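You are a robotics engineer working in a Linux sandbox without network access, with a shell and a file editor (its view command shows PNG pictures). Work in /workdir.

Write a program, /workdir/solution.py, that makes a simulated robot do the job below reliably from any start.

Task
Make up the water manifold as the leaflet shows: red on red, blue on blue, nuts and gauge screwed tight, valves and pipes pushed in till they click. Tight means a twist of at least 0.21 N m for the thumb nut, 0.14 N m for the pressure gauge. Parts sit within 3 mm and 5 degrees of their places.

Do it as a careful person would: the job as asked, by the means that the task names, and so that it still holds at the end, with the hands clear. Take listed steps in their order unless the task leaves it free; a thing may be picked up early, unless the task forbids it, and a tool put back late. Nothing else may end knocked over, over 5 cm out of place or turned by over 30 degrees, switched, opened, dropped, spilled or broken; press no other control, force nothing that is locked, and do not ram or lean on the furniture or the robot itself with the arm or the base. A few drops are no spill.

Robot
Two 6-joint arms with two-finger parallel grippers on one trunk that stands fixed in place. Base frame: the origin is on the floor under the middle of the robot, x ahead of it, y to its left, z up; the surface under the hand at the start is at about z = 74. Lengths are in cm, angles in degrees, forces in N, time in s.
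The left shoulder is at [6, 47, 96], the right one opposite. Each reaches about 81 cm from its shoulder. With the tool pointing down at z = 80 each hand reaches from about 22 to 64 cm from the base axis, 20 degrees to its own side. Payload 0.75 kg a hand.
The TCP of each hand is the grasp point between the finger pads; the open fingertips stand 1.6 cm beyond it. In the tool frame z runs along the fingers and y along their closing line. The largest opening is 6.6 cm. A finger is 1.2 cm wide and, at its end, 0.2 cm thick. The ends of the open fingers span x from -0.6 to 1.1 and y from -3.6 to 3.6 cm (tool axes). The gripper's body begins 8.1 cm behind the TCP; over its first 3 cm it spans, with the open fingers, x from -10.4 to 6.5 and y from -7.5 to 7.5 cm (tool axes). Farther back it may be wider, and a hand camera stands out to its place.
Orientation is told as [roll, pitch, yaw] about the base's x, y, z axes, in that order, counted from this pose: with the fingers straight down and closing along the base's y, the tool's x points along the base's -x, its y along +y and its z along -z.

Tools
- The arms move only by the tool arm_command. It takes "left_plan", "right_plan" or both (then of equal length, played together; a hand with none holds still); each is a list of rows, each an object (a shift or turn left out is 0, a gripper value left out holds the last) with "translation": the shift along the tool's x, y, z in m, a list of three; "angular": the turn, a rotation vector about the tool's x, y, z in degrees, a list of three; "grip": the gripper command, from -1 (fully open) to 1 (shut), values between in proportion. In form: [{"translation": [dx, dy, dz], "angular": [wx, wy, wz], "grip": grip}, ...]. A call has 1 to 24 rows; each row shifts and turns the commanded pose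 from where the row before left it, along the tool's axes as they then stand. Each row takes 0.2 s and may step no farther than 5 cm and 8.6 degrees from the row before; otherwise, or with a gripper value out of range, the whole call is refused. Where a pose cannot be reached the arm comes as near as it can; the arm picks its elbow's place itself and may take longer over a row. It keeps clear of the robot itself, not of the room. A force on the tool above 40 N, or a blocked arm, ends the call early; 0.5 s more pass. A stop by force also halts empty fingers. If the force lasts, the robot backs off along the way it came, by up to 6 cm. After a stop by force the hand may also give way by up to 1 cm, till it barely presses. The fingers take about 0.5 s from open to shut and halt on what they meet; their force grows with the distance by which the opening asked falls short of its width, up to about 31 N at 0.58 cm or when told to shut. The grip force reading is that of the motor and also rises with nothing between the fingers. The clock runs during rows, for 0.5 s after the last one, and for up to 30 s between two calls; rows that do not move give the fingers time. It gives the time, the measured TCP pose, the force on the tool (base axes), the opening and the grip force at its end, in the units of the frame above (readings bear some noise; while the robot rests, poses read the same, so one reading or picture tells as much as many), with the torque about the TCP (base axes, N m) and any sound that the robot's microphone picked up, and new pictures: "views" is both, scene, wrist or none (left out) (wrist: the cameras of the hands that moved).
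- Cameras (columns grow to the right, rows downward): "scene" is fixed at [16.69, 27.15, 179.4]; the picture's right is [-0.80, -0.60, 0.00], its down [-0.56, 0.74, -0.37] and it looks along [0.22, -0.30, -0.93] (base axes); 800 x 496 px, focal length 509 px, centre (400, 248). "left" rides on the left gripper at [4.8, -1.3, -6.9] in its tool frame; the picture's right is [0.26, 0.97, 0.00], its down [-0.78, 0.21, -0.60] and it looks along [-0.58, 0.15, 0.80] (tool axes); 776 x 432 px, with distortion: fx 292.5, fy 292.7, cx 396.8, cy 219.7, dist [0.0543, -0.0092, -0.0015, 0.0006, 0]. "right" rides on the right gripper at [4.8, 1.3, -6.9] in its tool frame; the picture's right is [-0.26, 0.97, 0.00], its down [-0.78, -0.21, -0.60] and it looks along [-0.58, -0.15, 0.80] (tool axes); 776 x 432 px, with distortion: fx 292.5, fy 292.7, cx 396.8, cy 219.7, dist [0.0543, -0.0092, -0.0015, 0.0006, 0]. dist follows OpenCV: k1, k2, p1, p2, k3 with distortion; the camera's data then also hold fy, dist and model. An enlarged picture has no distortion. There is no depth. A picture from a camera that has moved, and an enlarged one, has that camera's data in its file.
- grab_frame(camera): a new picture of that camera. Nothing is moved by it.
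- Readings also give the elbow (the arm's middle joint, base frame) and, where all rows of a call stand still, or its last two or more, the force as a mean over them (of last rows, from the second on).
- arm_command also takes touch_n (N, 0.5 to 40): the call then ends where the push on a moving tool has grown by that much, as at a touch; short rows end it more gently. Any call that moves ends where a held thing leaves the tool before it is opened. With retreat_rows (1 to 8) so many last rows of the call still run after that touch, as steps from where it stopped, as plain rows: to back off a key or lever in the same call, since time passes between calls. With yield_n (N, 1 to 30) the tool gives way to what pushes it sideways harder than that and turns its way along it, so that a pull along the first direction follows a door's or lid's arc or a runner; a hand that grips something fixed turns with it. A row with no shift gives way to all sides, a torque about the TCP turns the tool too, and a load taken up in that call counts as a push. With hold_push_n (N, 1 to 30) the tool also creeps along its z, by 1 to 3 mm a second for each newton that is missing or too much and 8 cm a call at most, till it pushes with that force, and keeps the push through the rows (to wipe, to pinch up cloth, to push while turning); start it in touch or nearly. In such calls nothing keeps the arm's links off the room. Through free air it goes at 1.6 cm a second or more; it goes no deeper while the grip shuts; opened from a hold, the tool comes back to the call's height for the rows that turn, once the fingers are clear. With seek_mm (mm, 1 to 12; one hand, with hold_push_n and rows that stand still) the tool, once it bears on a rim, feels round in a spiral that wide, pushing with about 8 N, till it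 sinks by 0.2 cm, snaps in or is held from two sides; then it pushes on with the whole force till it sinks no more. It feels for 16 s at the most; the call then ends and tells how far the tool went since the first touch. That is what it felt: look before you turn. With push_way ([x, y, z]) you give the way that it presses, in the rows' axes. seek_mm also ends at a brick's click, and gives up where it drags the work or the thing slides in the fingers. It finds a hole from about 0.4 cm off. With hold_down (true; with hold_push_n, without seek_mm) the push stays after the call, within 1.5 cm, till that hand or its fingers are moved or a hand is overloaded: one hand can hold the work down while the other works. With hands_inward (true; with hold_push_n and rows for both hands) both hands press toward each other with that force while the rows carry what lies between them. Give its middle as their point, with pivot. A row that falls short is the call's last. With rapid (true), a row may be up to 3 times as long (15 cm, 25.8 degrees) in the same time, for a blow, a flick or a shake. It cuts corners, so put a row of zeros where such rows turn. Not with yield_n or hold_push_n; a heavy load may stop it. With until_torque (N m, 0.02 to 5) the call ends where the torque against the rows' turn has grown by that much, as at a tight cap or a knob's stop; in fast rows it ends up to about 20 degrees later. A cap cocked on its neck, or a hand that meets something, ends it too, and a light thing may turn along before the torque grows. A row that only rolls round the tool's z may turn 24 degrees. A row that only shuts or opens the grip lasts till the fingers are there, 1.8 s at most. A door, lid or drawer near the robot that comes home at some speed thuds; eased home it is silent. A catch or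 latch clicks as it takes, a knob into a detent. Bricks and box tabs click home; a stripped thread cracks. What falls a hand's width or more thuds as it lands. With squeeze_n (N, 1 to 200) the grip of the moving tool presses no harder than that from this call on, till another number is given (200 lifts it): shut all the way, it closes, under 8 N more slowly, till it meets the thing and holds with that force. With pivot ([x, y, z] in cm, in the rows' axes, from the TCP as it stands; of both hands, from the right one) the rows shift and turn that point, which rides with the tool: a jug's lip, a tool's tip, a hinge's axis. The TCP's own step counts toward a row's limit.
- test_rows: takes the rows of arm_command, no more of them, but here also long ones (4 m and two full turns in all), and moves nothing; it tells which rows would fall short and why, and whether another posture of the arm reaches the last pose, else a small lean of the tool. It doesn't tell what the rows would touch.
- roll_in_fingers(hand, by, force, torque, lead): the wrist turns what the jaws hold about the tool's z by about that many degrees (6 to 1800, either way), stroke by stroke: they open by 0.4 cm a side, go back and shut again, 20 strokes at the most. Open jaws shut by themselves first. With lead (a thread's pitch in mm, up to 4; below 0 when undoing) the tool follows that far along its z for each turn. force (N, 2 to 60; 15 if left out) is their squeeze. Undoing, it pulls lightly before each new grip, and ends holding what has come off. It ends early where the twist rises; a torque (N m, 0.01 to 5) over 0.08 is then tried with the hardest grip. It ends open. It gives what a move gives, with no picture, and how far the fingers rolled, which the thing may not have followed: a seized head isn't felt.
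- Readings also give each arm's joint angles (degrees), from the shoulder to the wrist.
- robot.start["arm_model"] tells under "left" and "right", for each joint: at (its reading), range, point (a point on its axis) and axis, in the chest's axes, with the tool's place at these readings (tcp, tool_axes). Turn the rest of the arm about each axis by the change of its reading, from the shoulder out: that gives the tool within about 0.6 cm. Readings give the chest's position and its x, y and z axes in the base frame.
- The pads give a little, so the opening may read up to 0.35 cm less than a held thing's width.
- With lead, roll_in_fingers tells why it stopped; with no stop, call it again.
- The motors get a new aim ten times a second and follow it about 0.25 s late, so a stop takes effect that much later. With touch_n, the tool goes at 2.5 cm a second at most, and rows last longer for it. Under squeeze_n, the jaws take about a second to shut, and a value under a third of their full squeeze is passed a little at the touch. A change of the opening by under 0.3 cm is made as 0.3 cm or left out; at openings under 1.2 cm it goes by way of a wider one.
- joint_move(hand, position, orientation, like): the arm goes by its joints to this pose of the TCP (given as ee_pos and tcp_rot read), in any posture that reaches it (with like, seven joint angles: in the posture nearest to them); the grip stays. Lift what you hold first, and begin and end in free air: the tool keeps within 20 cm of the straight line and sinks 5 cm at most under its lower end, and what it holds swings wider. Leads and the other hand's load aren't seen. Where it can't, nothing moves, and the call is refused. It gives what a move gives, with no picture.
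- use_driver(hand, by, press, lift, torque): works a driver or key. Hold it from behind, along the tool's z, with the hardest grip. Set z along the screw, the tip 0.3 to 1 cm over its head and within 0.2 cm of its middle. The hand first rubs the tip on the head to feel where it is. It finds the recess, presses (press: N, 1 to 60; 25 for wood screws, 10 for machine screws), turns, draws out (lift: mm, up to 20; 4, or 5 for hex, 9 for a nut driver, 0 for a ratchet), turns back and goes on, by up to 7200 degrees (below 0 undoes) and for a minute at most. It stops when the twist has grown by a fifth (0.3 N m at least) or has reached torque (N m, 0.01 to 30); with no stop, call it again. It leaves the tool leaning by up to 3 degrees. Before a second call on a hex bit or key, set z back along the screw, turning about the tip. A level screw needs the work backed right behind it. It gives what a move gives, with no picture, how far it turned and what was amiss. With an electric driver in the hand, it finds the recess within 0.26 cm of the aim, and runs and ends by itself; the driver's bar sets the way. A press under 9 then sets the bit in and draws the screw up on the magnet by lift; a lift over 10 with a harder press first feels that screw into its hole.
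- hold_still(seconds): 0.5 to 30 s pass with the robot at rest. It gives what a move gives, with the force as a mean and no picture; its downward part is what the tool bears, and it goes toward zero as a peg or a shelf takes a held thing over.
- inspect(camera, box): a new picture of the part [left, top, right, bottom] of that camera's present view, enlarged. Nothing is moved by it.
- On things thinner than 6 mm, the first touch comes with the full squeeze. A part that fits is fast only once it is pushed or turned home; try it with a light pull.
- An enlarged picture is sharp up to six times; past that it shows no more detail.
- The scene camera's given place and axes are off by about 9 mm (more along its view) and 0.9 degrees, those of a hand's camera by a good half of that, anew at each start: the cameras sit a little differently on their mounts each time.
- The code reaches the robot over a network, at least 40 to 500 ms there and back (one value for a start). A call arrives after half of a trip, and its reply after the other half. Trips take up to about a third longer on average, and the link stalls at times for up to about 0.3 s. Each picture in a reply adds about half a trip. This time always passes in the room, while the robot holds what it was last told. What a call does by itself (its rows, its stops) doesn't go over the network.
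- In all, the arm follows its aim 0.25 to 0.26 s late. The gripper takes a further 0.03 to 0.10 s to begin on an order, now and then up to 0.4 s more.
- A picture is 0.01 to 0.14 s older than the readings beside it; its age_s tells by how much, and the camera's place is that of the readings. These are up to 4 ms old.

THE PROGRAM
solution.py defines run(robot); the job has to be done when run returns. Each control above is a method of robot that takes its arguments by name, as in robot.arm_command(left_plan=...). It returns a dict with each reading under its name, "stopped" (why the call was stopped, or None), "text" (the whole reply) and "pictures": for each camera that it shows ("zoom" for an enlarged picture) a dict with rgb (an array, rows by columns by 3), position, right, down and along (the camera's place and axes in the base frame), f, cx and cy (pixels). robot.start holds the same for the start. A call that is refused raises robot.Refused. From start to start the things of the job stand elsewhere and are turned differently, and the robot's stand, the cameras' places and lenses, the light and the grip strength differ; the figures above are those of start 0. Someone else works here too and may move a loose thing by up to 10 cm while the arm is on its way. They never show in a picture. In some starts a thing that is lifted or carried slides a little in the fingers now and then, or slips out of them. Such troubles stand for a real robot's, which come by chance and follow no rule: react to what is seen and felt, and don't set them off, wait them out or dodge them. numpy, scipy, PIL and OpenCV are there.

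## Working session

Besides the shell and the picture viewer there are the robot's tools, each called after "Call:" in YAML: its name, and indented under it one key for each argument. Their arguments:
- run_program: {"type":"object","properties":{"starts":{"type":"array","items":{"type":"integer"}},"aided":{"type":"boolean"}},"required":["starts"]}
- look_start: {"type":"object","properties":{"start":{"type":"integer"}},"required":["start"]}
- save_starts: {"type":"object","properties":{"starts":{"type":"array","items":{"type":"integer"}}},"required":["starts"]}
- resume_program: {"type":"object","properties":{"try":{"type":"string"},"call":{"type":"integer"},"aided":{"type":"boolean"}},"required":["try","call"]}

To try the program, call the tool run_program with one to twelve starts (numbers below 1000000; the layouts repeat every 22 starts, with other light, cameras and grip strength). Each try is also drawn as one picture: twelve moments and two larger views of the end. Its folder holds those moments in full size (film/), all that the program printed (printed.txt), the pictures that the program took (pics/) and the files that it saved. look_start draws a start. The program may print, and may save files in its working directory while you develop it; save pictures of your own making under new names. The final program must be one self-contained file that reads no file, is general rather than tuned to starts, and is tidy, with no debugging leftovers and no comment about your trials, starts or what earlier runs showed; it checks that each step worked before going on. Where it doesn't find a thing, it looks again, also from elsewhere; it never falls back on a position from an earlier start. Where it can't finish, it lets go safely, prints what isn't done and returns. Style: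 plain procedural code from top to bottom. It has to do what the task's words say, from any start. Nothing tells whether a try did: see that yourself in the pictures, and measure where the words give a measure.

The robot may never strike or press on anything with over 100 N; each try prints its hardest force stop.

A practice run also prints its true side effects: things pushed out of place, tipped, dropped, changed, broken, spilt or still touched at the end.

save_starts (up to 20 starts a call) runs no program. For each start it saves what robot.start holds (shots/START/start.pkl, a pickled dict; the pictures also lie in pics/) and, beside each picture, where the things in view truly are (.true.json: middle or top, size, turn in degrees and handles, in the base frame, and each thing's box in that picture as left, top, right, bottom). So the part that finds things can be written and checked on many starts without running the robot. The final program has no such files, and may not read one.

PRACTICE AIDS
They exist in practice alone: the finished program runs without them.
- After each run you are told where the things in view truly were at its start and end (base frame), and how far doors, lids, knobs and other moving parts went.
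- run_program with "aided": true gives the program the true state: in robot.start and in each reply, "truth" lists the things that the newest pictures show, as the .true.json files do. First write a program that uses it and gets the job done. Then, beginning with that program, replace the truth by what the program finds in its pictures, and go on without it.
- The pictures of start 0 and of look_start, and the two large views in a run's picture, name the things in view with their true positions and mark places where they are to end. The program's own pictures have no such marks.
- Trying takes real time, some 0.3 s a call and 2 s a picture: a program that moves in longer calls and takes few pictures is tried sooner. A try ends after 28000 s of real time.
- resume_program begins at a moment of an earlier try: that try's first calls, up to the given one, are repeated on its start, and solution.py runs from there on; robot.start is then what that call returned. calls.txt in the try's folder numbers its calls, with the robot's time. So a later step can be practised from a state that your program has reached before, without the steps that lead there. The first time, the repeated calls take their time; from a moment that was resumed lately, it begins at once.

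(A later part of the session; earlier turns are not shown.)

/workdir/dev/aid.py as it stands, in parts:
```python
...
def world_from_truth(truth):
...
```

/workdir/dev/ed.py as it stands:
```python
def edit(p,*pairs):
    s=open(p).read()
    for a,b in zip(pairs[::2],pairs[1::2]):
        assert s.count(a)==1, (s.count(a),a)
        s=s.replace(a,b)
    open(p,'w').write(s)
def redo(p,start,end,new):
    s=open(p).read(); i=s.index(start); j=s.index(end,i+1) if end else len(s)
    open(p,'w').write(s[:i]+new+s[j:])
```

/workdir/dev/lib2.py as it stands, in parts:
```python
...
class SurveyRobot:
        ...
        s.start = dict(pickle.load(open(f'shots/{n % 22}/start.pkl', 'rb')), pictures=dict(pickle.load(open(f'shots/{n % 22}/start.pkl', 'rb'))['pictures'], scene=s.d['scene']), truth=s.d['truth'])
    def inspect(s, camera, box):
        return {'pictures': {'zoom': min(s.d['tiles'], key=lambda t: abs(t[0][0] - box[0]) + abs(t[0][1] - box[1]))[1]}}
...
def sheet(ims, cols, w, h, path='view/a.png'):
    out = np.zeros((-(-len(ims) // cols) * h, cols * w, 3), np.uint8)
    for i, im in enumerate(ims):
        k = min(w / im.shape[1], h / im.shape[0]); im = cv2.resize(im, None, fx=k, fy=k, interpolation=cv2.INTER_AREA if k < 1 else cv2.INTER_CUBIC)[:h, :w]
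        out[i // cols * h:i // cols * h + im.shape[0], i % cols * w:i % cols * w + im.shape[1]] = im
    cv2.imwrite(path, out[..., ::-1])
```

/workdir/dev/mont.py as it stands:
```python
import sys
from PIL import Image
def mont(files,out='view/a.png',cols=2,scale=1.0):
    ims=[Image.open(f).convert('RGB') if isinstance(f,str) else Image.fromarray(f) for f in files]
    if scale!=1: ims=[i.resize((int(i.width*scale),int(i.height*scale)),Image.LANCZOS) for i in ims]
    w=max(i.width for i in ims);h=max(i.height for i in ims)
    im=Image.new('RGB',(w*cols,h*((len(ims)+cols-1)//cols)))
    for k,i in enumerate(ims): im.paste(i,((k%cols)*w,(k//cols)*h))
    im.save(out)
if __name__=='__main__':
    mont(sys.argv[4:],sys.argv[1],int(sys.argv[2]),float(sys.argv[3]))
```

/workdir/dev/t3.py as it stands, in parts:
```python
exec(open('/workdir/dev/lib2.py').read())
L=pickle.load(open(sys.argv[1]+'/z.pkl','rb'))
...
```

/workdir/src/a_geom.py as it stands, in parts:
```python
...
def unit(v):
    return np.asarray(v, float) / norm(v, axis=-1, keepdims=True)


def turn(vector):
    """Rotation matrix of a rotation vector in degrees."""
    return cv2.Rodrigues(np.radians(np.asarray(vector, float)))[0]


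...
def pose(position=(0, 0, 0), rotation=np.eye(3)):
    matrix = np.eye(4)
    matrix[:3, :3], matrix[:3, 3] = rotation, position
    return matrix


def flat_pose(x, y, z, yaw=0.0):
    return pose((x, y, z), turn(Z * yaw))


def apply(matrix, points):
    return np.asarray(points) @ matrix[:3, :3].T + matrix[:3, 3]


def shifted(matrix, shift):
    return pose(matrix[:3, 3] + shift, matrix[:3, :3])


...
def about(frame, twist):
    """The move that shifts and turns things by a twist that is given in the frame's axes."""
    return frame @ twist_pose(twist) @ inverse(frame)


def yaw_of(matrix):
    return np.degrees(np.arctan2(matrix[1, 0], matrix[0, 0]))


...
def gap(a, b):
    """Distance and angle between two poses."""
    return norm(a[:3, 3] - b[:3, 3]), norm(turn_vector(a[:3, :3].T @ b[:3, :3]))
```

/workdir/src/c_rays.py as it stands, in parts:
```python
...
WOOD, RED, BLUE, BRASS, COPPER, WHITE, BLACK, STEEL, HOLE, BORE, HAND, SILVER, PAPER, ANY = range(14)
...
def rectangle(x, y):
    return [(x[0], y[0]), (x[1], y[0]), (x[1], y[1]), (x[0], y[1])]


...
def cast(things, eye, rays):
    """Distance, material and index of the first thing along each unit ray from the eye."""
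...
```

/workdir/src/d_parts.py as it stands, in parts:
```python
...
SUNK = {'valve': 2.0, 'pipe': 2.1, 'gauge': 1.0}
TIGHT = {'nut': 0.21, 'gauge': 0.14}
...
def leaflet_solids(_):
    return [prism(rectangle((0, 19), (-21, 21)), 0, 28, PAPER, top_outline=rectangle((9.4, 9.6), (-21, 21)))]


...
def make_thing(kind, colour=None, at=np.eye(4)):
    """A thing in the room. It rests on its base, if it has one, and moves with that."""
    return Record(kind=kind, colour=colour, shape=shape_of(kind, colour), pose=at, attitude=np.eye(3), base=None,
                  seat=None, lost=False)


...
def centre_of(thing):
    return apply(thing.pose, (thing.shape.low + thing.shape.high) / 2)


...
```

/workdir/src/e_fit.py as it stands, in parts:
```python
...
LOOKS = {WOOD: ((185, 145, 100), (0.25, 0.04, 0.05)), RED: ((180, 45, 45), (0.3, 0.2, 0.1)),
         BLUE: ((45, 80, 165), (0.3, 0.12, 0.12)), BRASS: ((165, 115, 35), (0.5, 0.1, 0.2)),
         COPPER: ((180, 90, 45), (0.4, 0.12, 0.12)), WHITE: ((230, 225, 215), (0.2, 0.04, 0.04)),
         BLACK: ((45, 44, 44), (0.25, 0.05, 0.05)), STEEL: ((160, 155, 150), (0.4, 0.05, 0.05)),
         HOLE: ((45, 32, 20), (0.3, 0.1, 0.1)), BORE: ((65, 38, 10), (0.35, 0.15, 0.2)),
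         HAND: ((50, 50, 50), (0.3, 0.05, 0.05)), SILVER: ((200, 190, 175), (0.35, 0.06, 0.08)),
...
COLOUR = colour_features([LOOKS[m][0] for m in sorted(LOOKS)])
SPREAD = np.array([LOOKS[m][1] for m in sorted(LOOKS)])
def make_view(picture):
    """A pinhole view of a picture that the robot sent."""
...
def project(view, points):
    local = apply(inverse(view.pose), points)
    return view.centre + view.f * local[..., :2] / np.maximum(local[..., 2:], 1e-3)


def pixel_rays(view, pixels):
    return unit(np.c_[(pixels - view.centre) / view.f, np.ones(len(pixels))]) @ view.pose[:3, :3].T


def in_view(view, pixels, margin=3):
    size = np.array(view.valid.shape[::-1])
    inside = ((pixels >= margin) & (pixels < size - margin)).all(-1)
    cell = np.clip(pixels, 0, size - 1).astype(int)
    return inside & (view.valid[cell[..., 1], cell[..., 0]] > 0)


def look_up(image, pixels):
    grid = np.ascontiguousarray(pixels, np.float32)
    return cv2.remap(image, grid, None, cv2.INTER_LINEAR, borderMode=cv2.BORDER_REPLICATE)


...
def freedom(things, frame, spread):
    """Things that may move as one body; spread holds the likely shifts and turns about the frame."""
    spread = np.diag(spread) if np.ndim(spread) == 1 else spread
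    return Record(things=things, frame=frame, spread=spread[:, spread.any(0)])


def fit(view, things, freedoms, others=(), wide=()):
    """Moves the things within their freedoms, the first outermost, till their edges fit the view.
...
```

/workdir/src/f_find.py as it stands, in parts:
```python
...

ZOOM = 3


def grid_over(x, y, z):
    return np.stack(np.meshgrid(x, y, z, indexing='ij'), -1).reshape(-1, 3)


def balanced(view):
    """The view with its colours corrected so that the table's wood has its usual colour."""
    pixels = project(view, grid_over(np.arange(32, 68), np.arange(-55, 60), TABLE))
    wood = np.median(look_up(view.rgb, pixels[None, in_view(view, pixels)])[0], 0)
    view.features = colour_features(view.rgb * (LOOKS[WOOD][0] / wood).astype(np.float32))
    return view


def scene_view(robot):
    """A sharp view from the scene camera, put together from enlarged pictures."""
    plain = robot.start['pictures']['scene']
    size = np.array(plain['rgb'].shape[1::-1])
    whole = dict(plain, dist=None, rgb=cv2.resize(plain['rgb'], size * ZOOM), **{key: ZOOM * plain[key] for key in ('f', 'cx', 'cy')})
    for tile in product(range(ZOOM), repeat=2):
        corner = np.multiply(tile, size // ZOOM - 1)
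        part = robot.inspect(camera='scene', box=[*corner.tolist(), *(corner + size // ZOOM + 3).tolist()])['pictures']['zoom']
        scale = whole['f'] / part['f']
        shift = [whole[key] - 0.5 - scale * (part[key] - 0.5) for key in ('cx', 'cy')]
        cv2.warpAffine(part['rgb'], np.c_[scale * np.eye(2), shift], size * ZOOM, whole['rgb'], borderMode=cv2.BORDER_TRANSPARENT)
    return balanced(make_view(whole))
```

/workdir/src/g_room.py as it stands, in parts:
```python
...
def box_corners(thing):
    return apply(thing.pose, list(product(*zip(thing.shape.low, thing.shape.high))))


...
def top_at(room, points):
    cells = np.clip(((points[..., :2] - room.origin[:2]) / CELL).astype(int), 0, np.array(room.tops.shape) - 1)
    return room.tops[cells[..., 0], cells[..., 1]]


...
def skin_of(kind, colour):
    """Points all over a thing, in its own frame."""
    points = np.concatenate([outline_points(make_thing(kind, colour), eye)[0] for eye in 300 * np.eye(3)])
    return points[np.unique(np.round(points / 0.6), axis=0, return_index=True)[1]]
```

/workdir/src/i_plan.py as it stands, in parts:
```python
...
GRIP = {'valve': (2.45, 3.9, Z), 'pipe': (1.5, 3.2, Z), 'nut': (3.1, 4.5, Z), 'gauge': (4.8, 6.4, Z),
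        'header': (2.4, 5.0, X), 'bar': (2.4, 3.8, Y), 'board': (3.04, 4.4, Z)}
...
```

View /workdir/view/a.png

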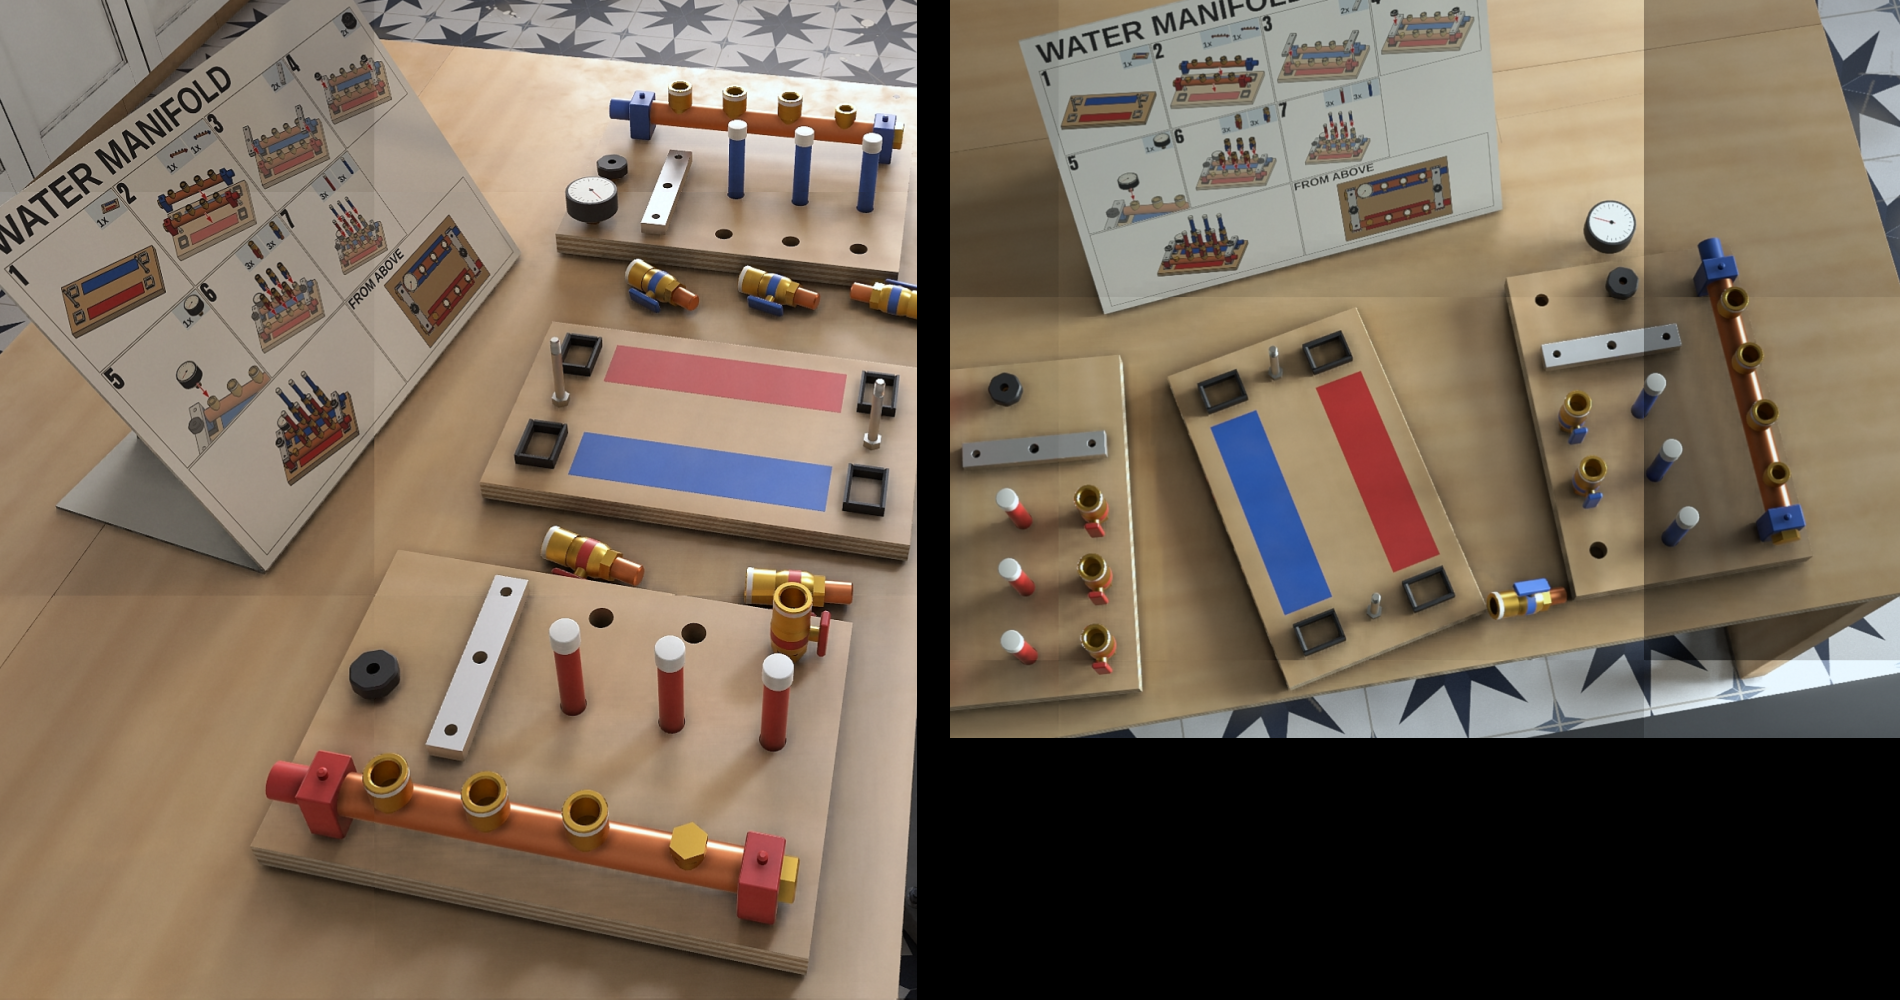

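```bash
cd /workdir && cat > /tmp/p.py <<'E'
exec(open('/workdir/dev/ed.py').read())
redo('src/f_find.py', "def scene_view(robot):", None, '''def scene_view(robot):
    """A sharp view from the scene camera, put together from enlarged pictures with their exposures matched."""
    plain = robot.grab_frame(camera='scene')['pictures']['scene']
    size = np.array(plain['rgb'].shape[1::-1])
    whole = dict(plain, dist=None, rgb=cv2.resize(plain['rgb'], size * ZOOM), **{key: ZOOM * plain[key] for key in ('f', 'cx', 'cy')})
    for tile in product(range(ZOOM), repeat=2):
        (left, top), (right, bottom) = (np.multiply(tile, size // ZOOM - 1) + [(0, 0), size // ZOOM + 3]).tolist()
        part = robot.inspect(camera='scene', box=[left, top, right, bottom])['pictures']['zoom']
        gain = np.median(plain['rgb'][top:bottom, left:right] / (cv2.resize(part['rgb'], (right - left, bottom - top)) + 0.5), (0, 1))
        scale = whole['f'] / part['f']
        shift = [whole[key] - 0.5 - scale * (part[key] - 0.5) for key in ('cx', 'cy')]
        cv2.warpAffine(np.clip(part['rgb'] * gain, 0, 255).astype(np.uint8), np.c_[scale * np.eye(2), shift], size * ZOOM,
                       whole['rgb'], borderMode=cv2.BORDER_TRANSPARENT)
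    return balanced(make_view(whole))


''')
edit('dev/lib2.py', "    def inspect(s,", "    def grab_frame(s, camera): return {'pictures': {'scene': s.d['scene']}}\n    def inspect(s,")
E
python3 /tmp/p.py; cat > /tmp/q.py <<'E'
exec(open('/workdir/dev/lib2.py').read())
ims=[]
for s in (23,24,25,27):
    r=SurveyRobot(s); v=scene_view(r); im=cv2.resize(v.rgb,None,fx=1/3,fy=1/3,interpolation=cv2.INTER_AREA)
    x0={23:80,24:90,25:170,27:170}[s]; y0={23:60,24:10,25:0,27:0}[s]
    ims.append(im[y0:y0+280,x0:x0+300])
sheet(ims,2,750,700)
E
python3 /tmp/q.py
```

```text
(no output)
```

View /workdir/view/a.png

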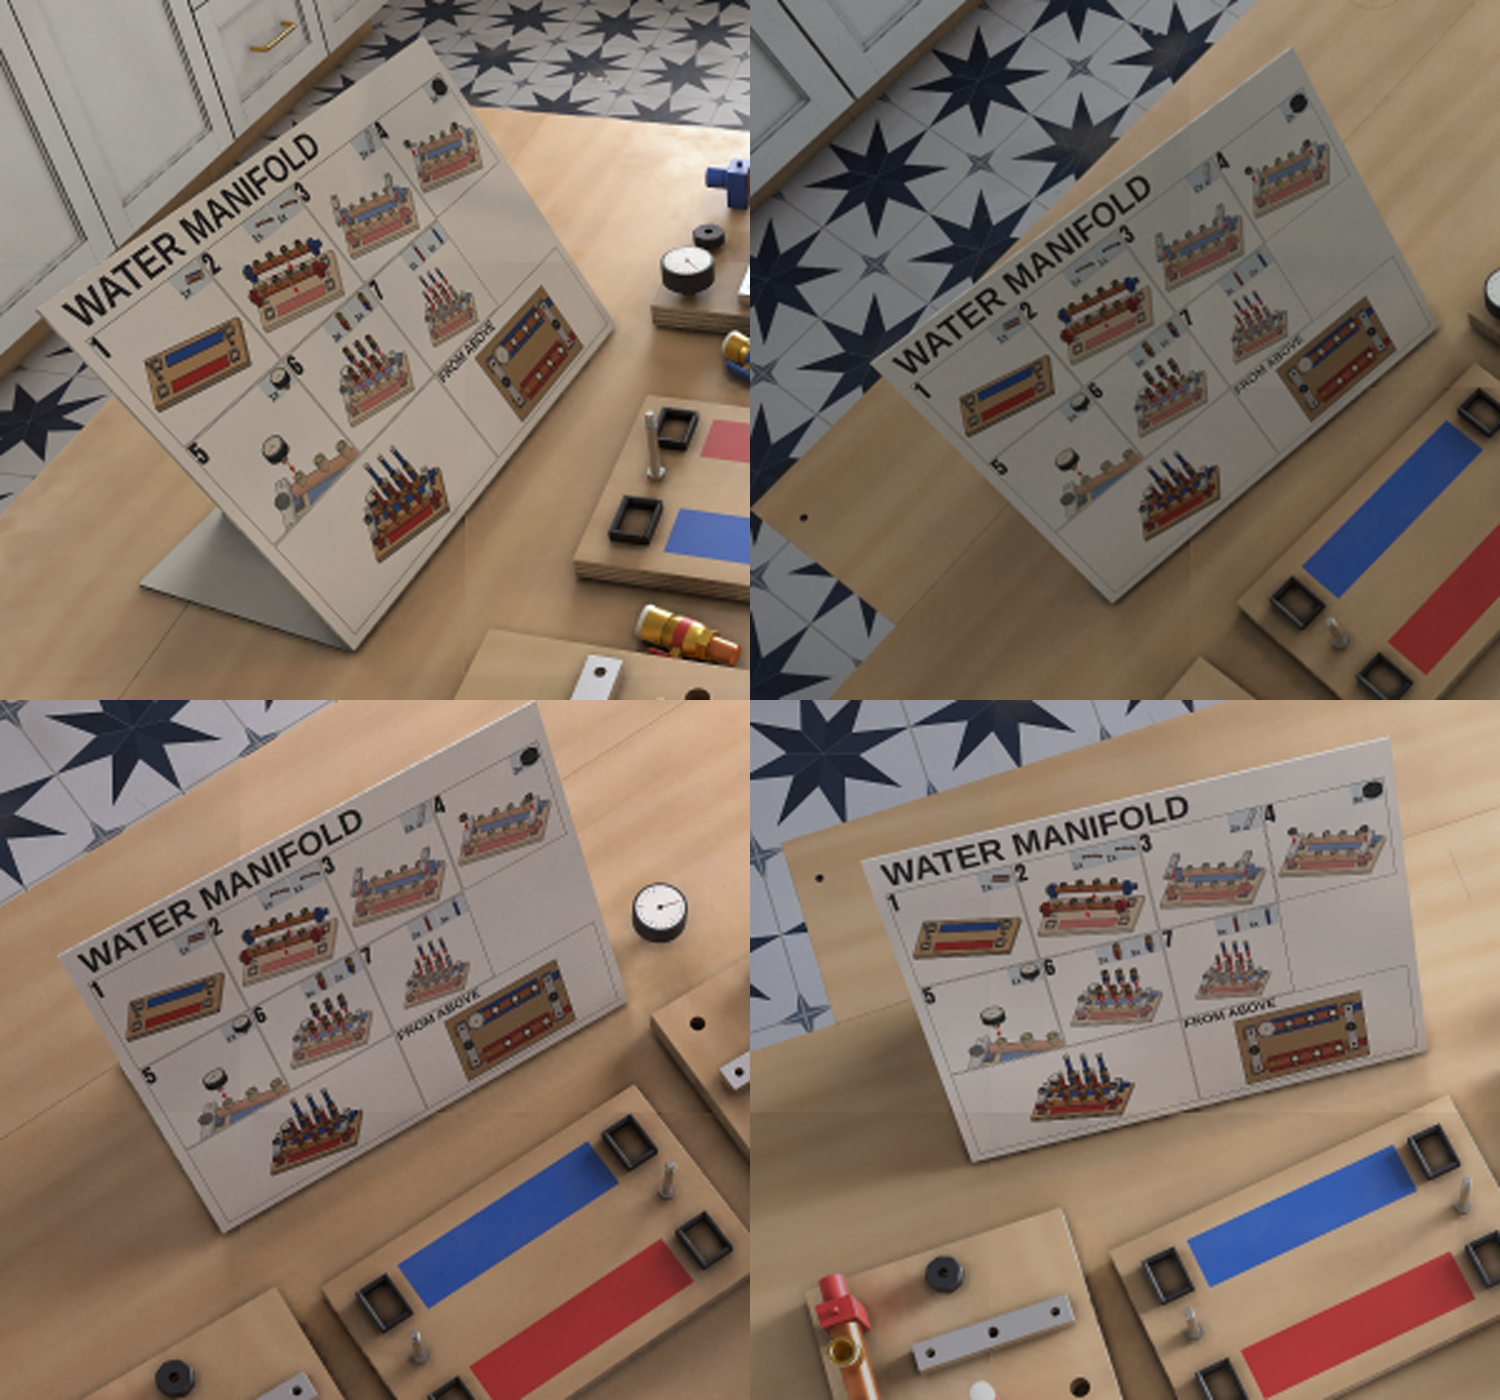

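```bash
cd /workdir && cat > /tmp/q.py <<'E'
exec(open('/workdir/dev/lib2.py').read())
from scipy.optimize import least_squares
C={23:((80,60),(0,0),[(356,648),(613,327),(421,38),(37,310),(140,585)]),24:((90,10),(750,0),[(1114,602),(1440,326),(1290,47),(872,360)]),27:((170,0),(750,700),[(972,1160),(1428,1048),(1388,737),(861,860)])}
for s,(o,t,P) in C.items():
    v=make_view(SurveyRobot(s).d['scene']); px=(np.array(P)-t)/2.5+o-.3
    def res(p):
        x,y,yaw,w,d,h,f=p
        pts=np.array([(0,w/2,.2),(0,-w/2,.2),(d,-w/2,h),(d,w/2,h),(f,w/2,.2)])[:len(px)]
        return np.r_[(project(v,apply(flat_pose(x,y,74,yaw),pts))-px).ravel(),(f-15)*.01]
    r=least_squares(res,[66,0,0,42,15,25,15]); print(s,r.x,np.abs(r.fun).max())
E
python3 /tmp/q.py
```

```text
23 [69.33  8.99 -9.81 42.04 15.17 26.54 19.27] 1.071401413102592
24 [ 68.61   3.18 -10.15  41.67  15.8   25.79  15.  ] 0.33322531031009817
27 [70.54 -0.62 -5.05 42.55 15.62 25.41 15.  ] 0.9992381144330977
```

```bash
cd /workdir && cat > /tmp/p.py <<'E'
exec(open('/workdir/dev/ed.py').read())
edit('src/d_parts.py', "0, 28, PAPER, top_outline=rectangle((9.4, 9.6), (-21, 21)))]", "0, 26, PAPER, top_outline=rectangle((15.3, 15.6), (-21, 21)))]")
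E
python3 /tmp/p.py; cat > dev/c1.py <<'E'
exec(open('/workdir/dev/lib2.py').read())
S={m:[] for m in range(14)}
LEAF={23:(69.33,8.99,-9.81),24:(68.61,3.18,-10.15),27:(70.54,-.62,-5.05)}
for s in range(23,33):
    r=SurveyRobot(s); v=scene_view(r); W=world_from_truth(r.start['truth'])
    roots=[t for t in W if t.kind in('tray','board')]
    fr=[freedom(W[1:],v.pose,[.6,.6,1,.6,.6,.6])]+[freedom([t]+[m for m in W if m.base is t],pose(centre_of(t)),[.3,.3,0,0,0,.6]) for t in roots]
    res=fit(v,W,fr,wide=[0]); v.pose=inverse(res.moves[0])@v.pose
    for t,p in zip(W[1:],res.poses[1:]): t.pose=inverse(res.moves[0])@p
    print(s,res.share.round(2),[ (t.kind[0],round(k,1)) for t,k in zip(W,res.shares) if k<.55 and t.kind!='table'])
    keep=[t for t,k in zip(W,res.shares) if k>.5 or t.kind in('table','tray')]
    if s in LEAF: keep.append(make_thing('leaflet',None,flat_pose(*LEAF[s][:2],74,LEAF[s][2])))
    pts=grid_over(np.arange(33,66,.2),np.arange(-52,60,.2),76); pts=np.r_[pts,grid_over(np.arange(70,80,.5),np.arange(-15,20,.5),86)]
    px=project(v,pts); ok=in_view(v,px); px=px[ok]
    d,m,o=cast(keep,v.pose[:3,3],pixel_rays(v,px))
    F=v.features[px[:,1].round().astype(int),px[:,0].round().astype(int)]
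    for k in S:
        f=F[m==k]
        if len(f): S[k].append(f[np.random.choice(len(f),600)])
names='WOOD RED BLUE BRASS COPPER WHITE BLACK STEEL HOLE BORE HAND SILVER PAPER ANY'.split()
for k in S:
    if S[k]:
        f=np.concatenate(S[k]); md=np.median(f,0); q=np.percentile(f,[7,93],axis=0)
        rgb=np.exp(np.linalg.solve(np.array([[1/3,1/3,1/3],[1,-1,0],[0,1,-1]]),md))-25
        print(names[k],rgb.round(),'lo',(q[0]-md)/1.5,'hi',(q[1]-md)/1.5,'old',LOOKS[k])
pickle.dump(S,open('/tmp/S.pkl','wb'))
E
python3 dev/c1.py
```

```text
23 0.64 [('v', np.float64(0.0)), ('v', np.float64(0.1)), ('t', np.float64(0.0)), ('b', np.float64(0.5)), ('v', np.float64(0.1)), ('v', np.float64(0.0)), ('v', np.float64(0.0))]
24 0.86 [('t', np.float64(0.0)), ('v', np.float64(0.0)), ('t', np.float64(0.0))]
25 0.79 [('t', np.float64(0.0)), ('t', np.float64(0.0)), ('v', np.float64(0.0)), ('g', np.float64(0.0))]
26 0.79 [('t', np.float64(0.0)), ('t', np.float64(0.0)), ('v', np.float64(0.0)), ('g', np.float64(0.0))]
27 0.78 [('t', np.float64(0.0)), ('v', np.float64(0.0)), ('t', np.float64(0.0)), ('g', np.float64(0.0))]
28 0.78 [('t', np.float64(0.0)), ('v', np.float64(0.0)), ('v', np.float64(0.0)), ('t', np.float64(0.0)), ('g', np.float64(0.0))]
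29 0.77 [('t', np.float64(0.0)), ('t', np.float64(0.0)), ('v', np.float64(0.0)), ('g', np.float64(0.0))]
30 0.86 []
31 0.75 [('v', np.float64(0.0)), ('v', np.float64(0.0)), ('g', np.float64(0.0))]
32 0.77 [('t', np.float64(0.0)), ('v', np.float64(0.0)), ('t', np.float64(0.0)), ('v', np.float64(0.0)), ('g', np.float64(0.0))]
WOOD [186. 149. 101.] lo [-0.29 -0.04 -0.06] hi [0.26 0.02 0.03] old ((185, 145, 100), (0.25, 0.04, 0.05))
RED [195.  65.  55.] lo [-0.15 -0.23 -0.02] hi [0.19 0.06 0.08] old ((180, 45, 45), (0.3, 0.2, 0.1))
BLUE [ 67.  99. 154.] lo [-0.31 -0.06 -0.04] hi [0.17 0.19 0.14] old ((45, 80, 165), (0.3, 0.12, 0.12))
BRASS [147. 104.  38.] lo [-0.26 -0.06 -0.23] hi [0.39 0.16 0.14] old ((165, 115, 35), (0.5, 0.1, 0.2))
COPPER [160.  84.  43.] lo [-0.18 -0.3  -0.19] hi [0.64 0.07 0.07] old ((180, 90, 45), (0.4, 0.12, 0.12))
WHITE [252. 242. 210.] lo [-0.31 -0.02 -0.03] hi [0.13 0.05 0.04] old ((230, 225, 215), (0.2, 0.04, 0.04))
BLACK [54. 50. 43.] lo [-0.34 -0.03 -0.03] hi [0.34 0.07 0.07] old ((45, 44, 44), (0.25, 0.05, 0.05))
STEEL [193. 183. 161.] lo [-0.37 -0.02 -0.02] hi [0.14 0.1  0.12] old ((160, 155, 150), (0.4, 0.05, 0.05))
HOLE [54. 40. 26.] lo [-0.39 -0.09 -0.14] hi [0.42 0.17 0.08] old ((45, 32, 20), (0.3, 0.1, 0.1))
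BORE [79. 42.  3.] lo [-0.16 -0.08 -0.17] hi [0.19 0.11 0.13] old ((65, 38, 10), (0.35, 0.15, 0.2))
SILVER [168. 133.  92.] lo [-0.24 -0.08 -0.1 ] hi [0.35 0.08 0.21] old ((200, 190, 175), (0.35, 0.06, 0.08))
PAPER [194. 175. 142.] lo [-0.39 -0.02 -0.04] hi [0.06 0.08 0.08] old ((190, 180, 165), (0.3, 0.04, 0.05))
ANY [130. 106.  76.] lo [-0.15 -0.08 -0.08] hi [0.18 0.04 0.06] old ((185, 145, 100), (0.5, 0.2, 0.2))
```

```bash
cd /workdir && cat > /tmp/p.py <<'E'
exec(open('/workdir/dev/ed.py').read())
redo('src/e_fit.py', "LOOKS = {", "def colour_features", '''LOOKS = {WOOD: ((186, 157, 121), (0.28, 0.04, 0.05)), RED: ((190, 60, 58), (0.3, 0.2, 0.1)),
         BLUE: ((60, 98, 180), (0.3, 0.13, 0.13)), BRASS: ((160, 120, 45), (0.45, 0.11, 0.2)),
         COPPER: ((172, 95, 55), (0.4, 0.16, 0.13)), WHITE: ((235, 235, 232), (0.22, 0.04, 0.04)),
         BLACK: ((50, 49, 48), (0.3, 0.05, 0.05)), STEEL: ((175, 173, 170), (0.4, 0.05, 0.05)),
         HOLE: ((50, 38, 27), (0.33, 0.1, 0.1)), BORE: ((72, 42, 8), (0.3, 0.13, 0.2)),
         HAND: ((50, 50, 50), (0.3, 0.05, 0.05)), SILVER: ((200, 190, 175), (0.35, 0.06, 0.08)),
         PAPER: ((188, 182, 172), (0.3, 0.04, 0.05)), ANY: ((186, 157, 121), (0.5, 0.2, 0.2))}
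MODEL_FLAW = 0.025


''')
E
python3 /tmp/p.py; git mv -h >/dev/null 2>&1; mv src/f_find.py src/k_find.py; cat >> src/k_find.py <<'E'
def patch_of(view, others, middle, half, cell):
    """A level square of the view, cell by cell: how much better each material fits there than the things known."""
    offsets = np.arange(-round(half / cell), round(half / cell) + 1) * cell
    points, eye = middle + grid_over(offsets, offsets, 0), view.pose[:3, 3]
    pixels, rays = project(view, points), unit(points - eye)
    distance, expected, _ = cast(others, eye, rays)
    features = look_up(view.features, pixels.reshape(len(offsets), -1, 2)).reshape(-1, 1, 3)
    density = np.exp(-0.5 * (((features - COLOUR) / SPREAD) ** 2).sum(-1)) / SPREAD.prod(1)
    likeness = density / (density + 0.08 * density.max(1, keepdims=True) + 0.3)
    explained = likeness[np.arange(len(rays)), expected]
    shown = in_view(view, pixels) & (expected != PAPER) & (expected != HAND)
    gains = (likeness - np.maximum(explained, 0.4)[:, None]) / 0.6 * shown[:, None] * TELLING
    return Record(eye=eye, rays=rays, side=len(offsets), gains=gains.astype(np.float32), distance=distance,
                  expected=expected, shown=shown, odd=((1 - explained) * shown).astype(np.float32))


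def extent_of(view, group):
    """The middle of some things, half the side of the level square that they cover in the view, and a fitting cell size."""
    corners, eye = np.concatenate([box_corners(thing) for thing in group]), view.pose[:3, 3]
    middle = corners.mean(0)
    cast_down = eye + (corners - eye) * (middle - eye)[2] / np.minimum((corners - eye)[:, 2:], -1)
    half = norm(cast_down - middle, axis=1).max()
    return middle, half, np.clip(half / 24, 0.2, 1.2)


def evidence(view, group, others):
    """How much of the view is better explained with these things than without, and how much of it they cover (cm2)."""
    middle, half, cell = extent_of(view, group)
    patch = patch_of(view, others, middle, half, cell)
    distance, material, _ = cast(group, patch.eye, patch.rays)
    seen = np.flatnonzero((distance < patch.distance + 0.05) & (material != patch.expected) & patch.shown)
    return patch.gains[seen, material[seen]].sum() * cell ** 2, len(seen) * cell ** 2


def moved_copies(group, at):
    """Copies of things, moved together so that the first has this pose."""
    return [make_thing(thing.kind, thing.colour, at @ inverse(group[0].pose) @ thing.pose) for thing in group]


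def rest_poses(thing, spot):
    """The poses in which a thing can lie or stand at a spot, in all directions."""
    skin, poses = skin_of(thing.kind, thing.colour), []
    for tip, roll in RESTS.get(thing.kind, [(0, 0)]):
        same_all_round = tip % 180 == 0 and thing.kind in ('pipe', 'nut', 'gauge')
        for yaw in range(0, 360, 360 if same_all_round else 15 if thing.kind in TIGHT or thing.kind in SUNK else 6):
            rotation = turn(Z * yaw) @ turn(X * tip) @ turn(Z * roll)
            points = skin @ rotation.T
            poses.append(pose(spot - np.r_[points.mean(0)[:2], points[:, 2].min()], rotation))
    return poses


def sweep(view, group, others, spot, reach):
    """Tries a group of things in every rest pose at every place near a spot; gives the best scores with their poses."""
    rests = [moved_copies(group, at) for at in rest_poses(group[0], spot)]
    middle = extent_of(view, rests[0])[0]
    half = max(extent[1] + norm(extent[0] - middle) for extent in (extent_of(view, rest) for rest in rests[::5]))
    cell = np.clip(half / 24, 0.25, 1.2)
    margin = round(reach / cell)
    patch = patch_of(view, others, middle, half + (margin + 2) * cell, cell)
    side, found = patch.side - 2 * margin, []
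    gains, odd = patch.gains.T.reshape(-1, patch.side, patch.side).copy(), patch.odd.reshape(patch.side, -1)
    rays = patch.rays.reshape(patch.side, -1, 3)[margin:-margin, margin:-margin].reshape(-1, 3)
    for rest in rests:
        distance, material, _ = (values.reshape(side, side) for values in cast(rest, patch.eye, rays))
        inside = np.isfinite(distance).astype(np.float32)
        scores = -0.7 * cv2.matchTemplate(odd, cv2.dilate(inside, np.ones((7, 7))) - cv2.dilate(inside, np.ones((3, 3))), cv2.TM_CCORR)
        for index in set(material.flat) - {WOOD, ANY}:
            scores += cv2.matchTemplate(gains[index], (material == index).astype(np.float32), cv2.TM_CCORR)
        for _ in range(2):
            x, y = np.unravel_index(scores.argmax(), scores.shape)
            found.append((scores[x, y] * cell ** 2, shifted(rest[0].pose, np.array([x - margin, y - margin, 0]) * cell)))
            scores[max(x - 10, 0):x + 11, max(y - 10, 0):y + 11] = -np.inf
    return found


def best_apart(found, most):
    """The best scored poses, no two of them alike."""
    chosen = []
    for score, at in sorted(found, key=lambda pair: -pair[0]):
        if score > 0.5 and len(chosen) < most and all(max(np.divide(gap(at, other), (2.5, 40))) > 1 for other in chosen):
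            chosen.append(at)
    return chosen


def rest_on(room, thing, eye, tilts=(0,)):
    """Slides a thing along the line of sight till it lies on what is under it, at the tilt that brings it lowest."""
    skin, options = skin_of(thing.kind, thing.colour), []
    middle, rises = apply(thing.pose, skin.mean(0)), np.arange(-14, 14, 0.05)
    sight, across = (eye - middle) / (eye - middle)[2], np.cross(Z, thing.pose[:3, :3] @ GRIP.get(thing.kind, [Z])[-1])
    for tilt in tilts:
        at = about(pose(middle), np.r_[0, 0, 0, across * tilt]) @ thing.pose
        points = apply(at, skin[::len(skin) // 150 + 1]) + rises[:, None, None] * sight
        rise = rises[(points[..., 2] >= top_at(room, points)).all(1).argmax()]
        options.append((rise + 0.02 * abs(tilt), shifted(at, rise * sight)))
    return min(options, key=lambda option: option[0])[1]


def try_pose(view, room, group, others, at, hole=None):
    """Fits a group of things to the view, starting from a pose in a hole or on the open ground, and scores the result."""
    copies, eye = moved_copies(group, at), view.pose[:3, 3]
    upright, small = abs(at[2, 2]) > 0.95, group[0].kind in SUNK or group[0].kind == 'nut'
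    for scale in (1, 0.4):
        if not hole:
            copies = moved_copies(group, rest_on(room, copies[0], eye, (0,) if upright or scale < 1 else range(-36, 37, 4)))
        tilt = 0 if upright else 8
        spread = np.diag([0.5, 0.5, 0, tilt, tilt, 15 if small else 2.5]) * scale
        spread[3:, 2] = copies[0].pose[:3, :3] @ GRIP.get(group[0].kind, [Z])[-1] * 2 * tilt * scale
        result = fit(view, copies, [freedom(copies, pose(centre_of(copies[0])), spread)], others, [0])
        copies = moved_copies(group, result.poses[0])
    gain, area = evidence(view, copies, others)
    return Record(thing=group[0], pose=copies[0].pose, hole=hole, gain=gain, area=area, share=result.share)
E
cat > /tmp/p.py <<'E'
exec(open('/workdir/dev/ed.py').read())
edit('src/k_find.py', "ZOOM = 3\n", '''ZOOM = 3
TELLING = np.where(np.isin(sorted(LOOKS), (RED, BLUE)), 2.0, 1.0)
# The ways in which each kind can rest: how far it is tipped over, and how far it is rolled about its own z.
RESTS = {'valve': [(0, 0), (180, 0), (90, 70), (90, 125), (90, 180), (90, 235), (90, 290)],
         'pipe': [(0, 0), (180, 0), (90, 0)], 'nut': [(0, 0), (180, 0), (90, 0)],
         'gauge': [(0, 0), (180, 0), (50, 0), (90, 0)], 'bar': [(0, 0), (90, 90)], 'header': [(0, 0), (90, 0), (-90, 0)]}
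''')
E
python3 /tmp/p.py; cat > dev/c2.py <<'E'
exec(open('/workdir/dev/lib2.py').read())
for s in map(int,sys.argv[1:]):
    r=SurveyRobot(s); v=scene_view(r); table=make_thing('table',None,pose((0,0,74))); W=[table]
    T={t['name']:t for t in r.start['truth']}
    for kind,c,spot,reach,name in (('board',None,(48,0,74),30,'manifold backboard'),('header',RED,(48,45,76.4),25,'hot header'),('header',BLUE,(48,-35,76.4),25,'cold header'),('leaflet',None,(75,0,74),25,None)):
        t0=time.time(); th=make_thing(kind,c); f=sweep(v,[th],W,np.array(spot,float),reach)
        f.sort(key=lambda p:-p[0]); b=best_apart(f,3); sc=[[k for k,p in f if p is q][0] for q in b]
        th.pose=b[0]
        print(s,kind,'%.1fs'%(time.time()-t0),np.array(sc),b[0][:3,3],'%.0f'%yaw_of(b[0]),b[0][2,2].round(1),name and (T[name]['centre'],T[name]['yaw']),np.array(evidence(v,[th],W)))
E
python3 dev/c2.py 23 24 26 29
```

```text
23 board 0.2s [183.1] [42.5   9.88 74.  ] 0 1.0 ([43.9, 8.6, 78.3], 0.0) [258.56 227.2 ]
23 header 0.3s [66.1  17.59  2.45] [46.29 48.12 76.4 ] 0 1.0 ([47.8, 46.5, 79.4], -1.0) [ 83.04 106.37]Traceback (most recent call last):
  File "/workdir/dev/c2.py", line 8, in <module>
    th.pose=b[0]
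            ~^^^
IndexError: list index out of range
```

```bash
cd /workdir && cat > /tmp/p.py <<'E'
exec(open('/workdir/dev/ed.py').read())
edit('src/k_find.py', """        scores = -0.7 * cv2.matchTemplate(odd, cv2.dilate(inside, np.ones((7, 7))) - cv2.dilate(inside, np.ones((3, 3))), cv2.TM_CCORR)
""", """        ring = cv2.dilate(inside, np.ones((7, 7))) - cv2.dilate(inside, np.ones((3, 3)))
        scores = -cv2.matchTemplate(odd, ring, cv2.TM_CCORR) * 0.8 * inside.sum() / ring.sum()
""")
E
python3 /tmp/p.py; cat > /tmp/q.py <<'E'
exec(open('/workdir/dev/lib2.py').read())
ims=[]
for s in (23,29,24):
    r=SurveyRobot(s); v=scene_view(r); W=[make_thing('table',None,pose((0,0,74)))]
    p=patch_of(v,W,np.array([52,-10,77.]),40,.25); n=p.side
    rgb=look_up(v.rgb,project(v,np.array([52,-10,77.])+grid_over(*[np.arange(-160,161)*.25]*2,0)).reshape(n,n,2))
    g=lambda m:np.clip(p.gains[:,m].reshape(n,n)*127/TELLING[m]+128,0,255).astype(np.uint8)
    for im in (rgb,np.dstack([(p.odd.reshape(n,n)*255).astype(np.uint8)]*3),np.dstack([g(RED),g(BRASS),g(BLUE)]),np.dstack([g(COPPER),g(PAPER),g(BLACK)])): ims.append(im[::-1,::-1])
sheet(ims,4,420,420)
E
python3 /tmp/q.py
```

```text
(no output)
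```

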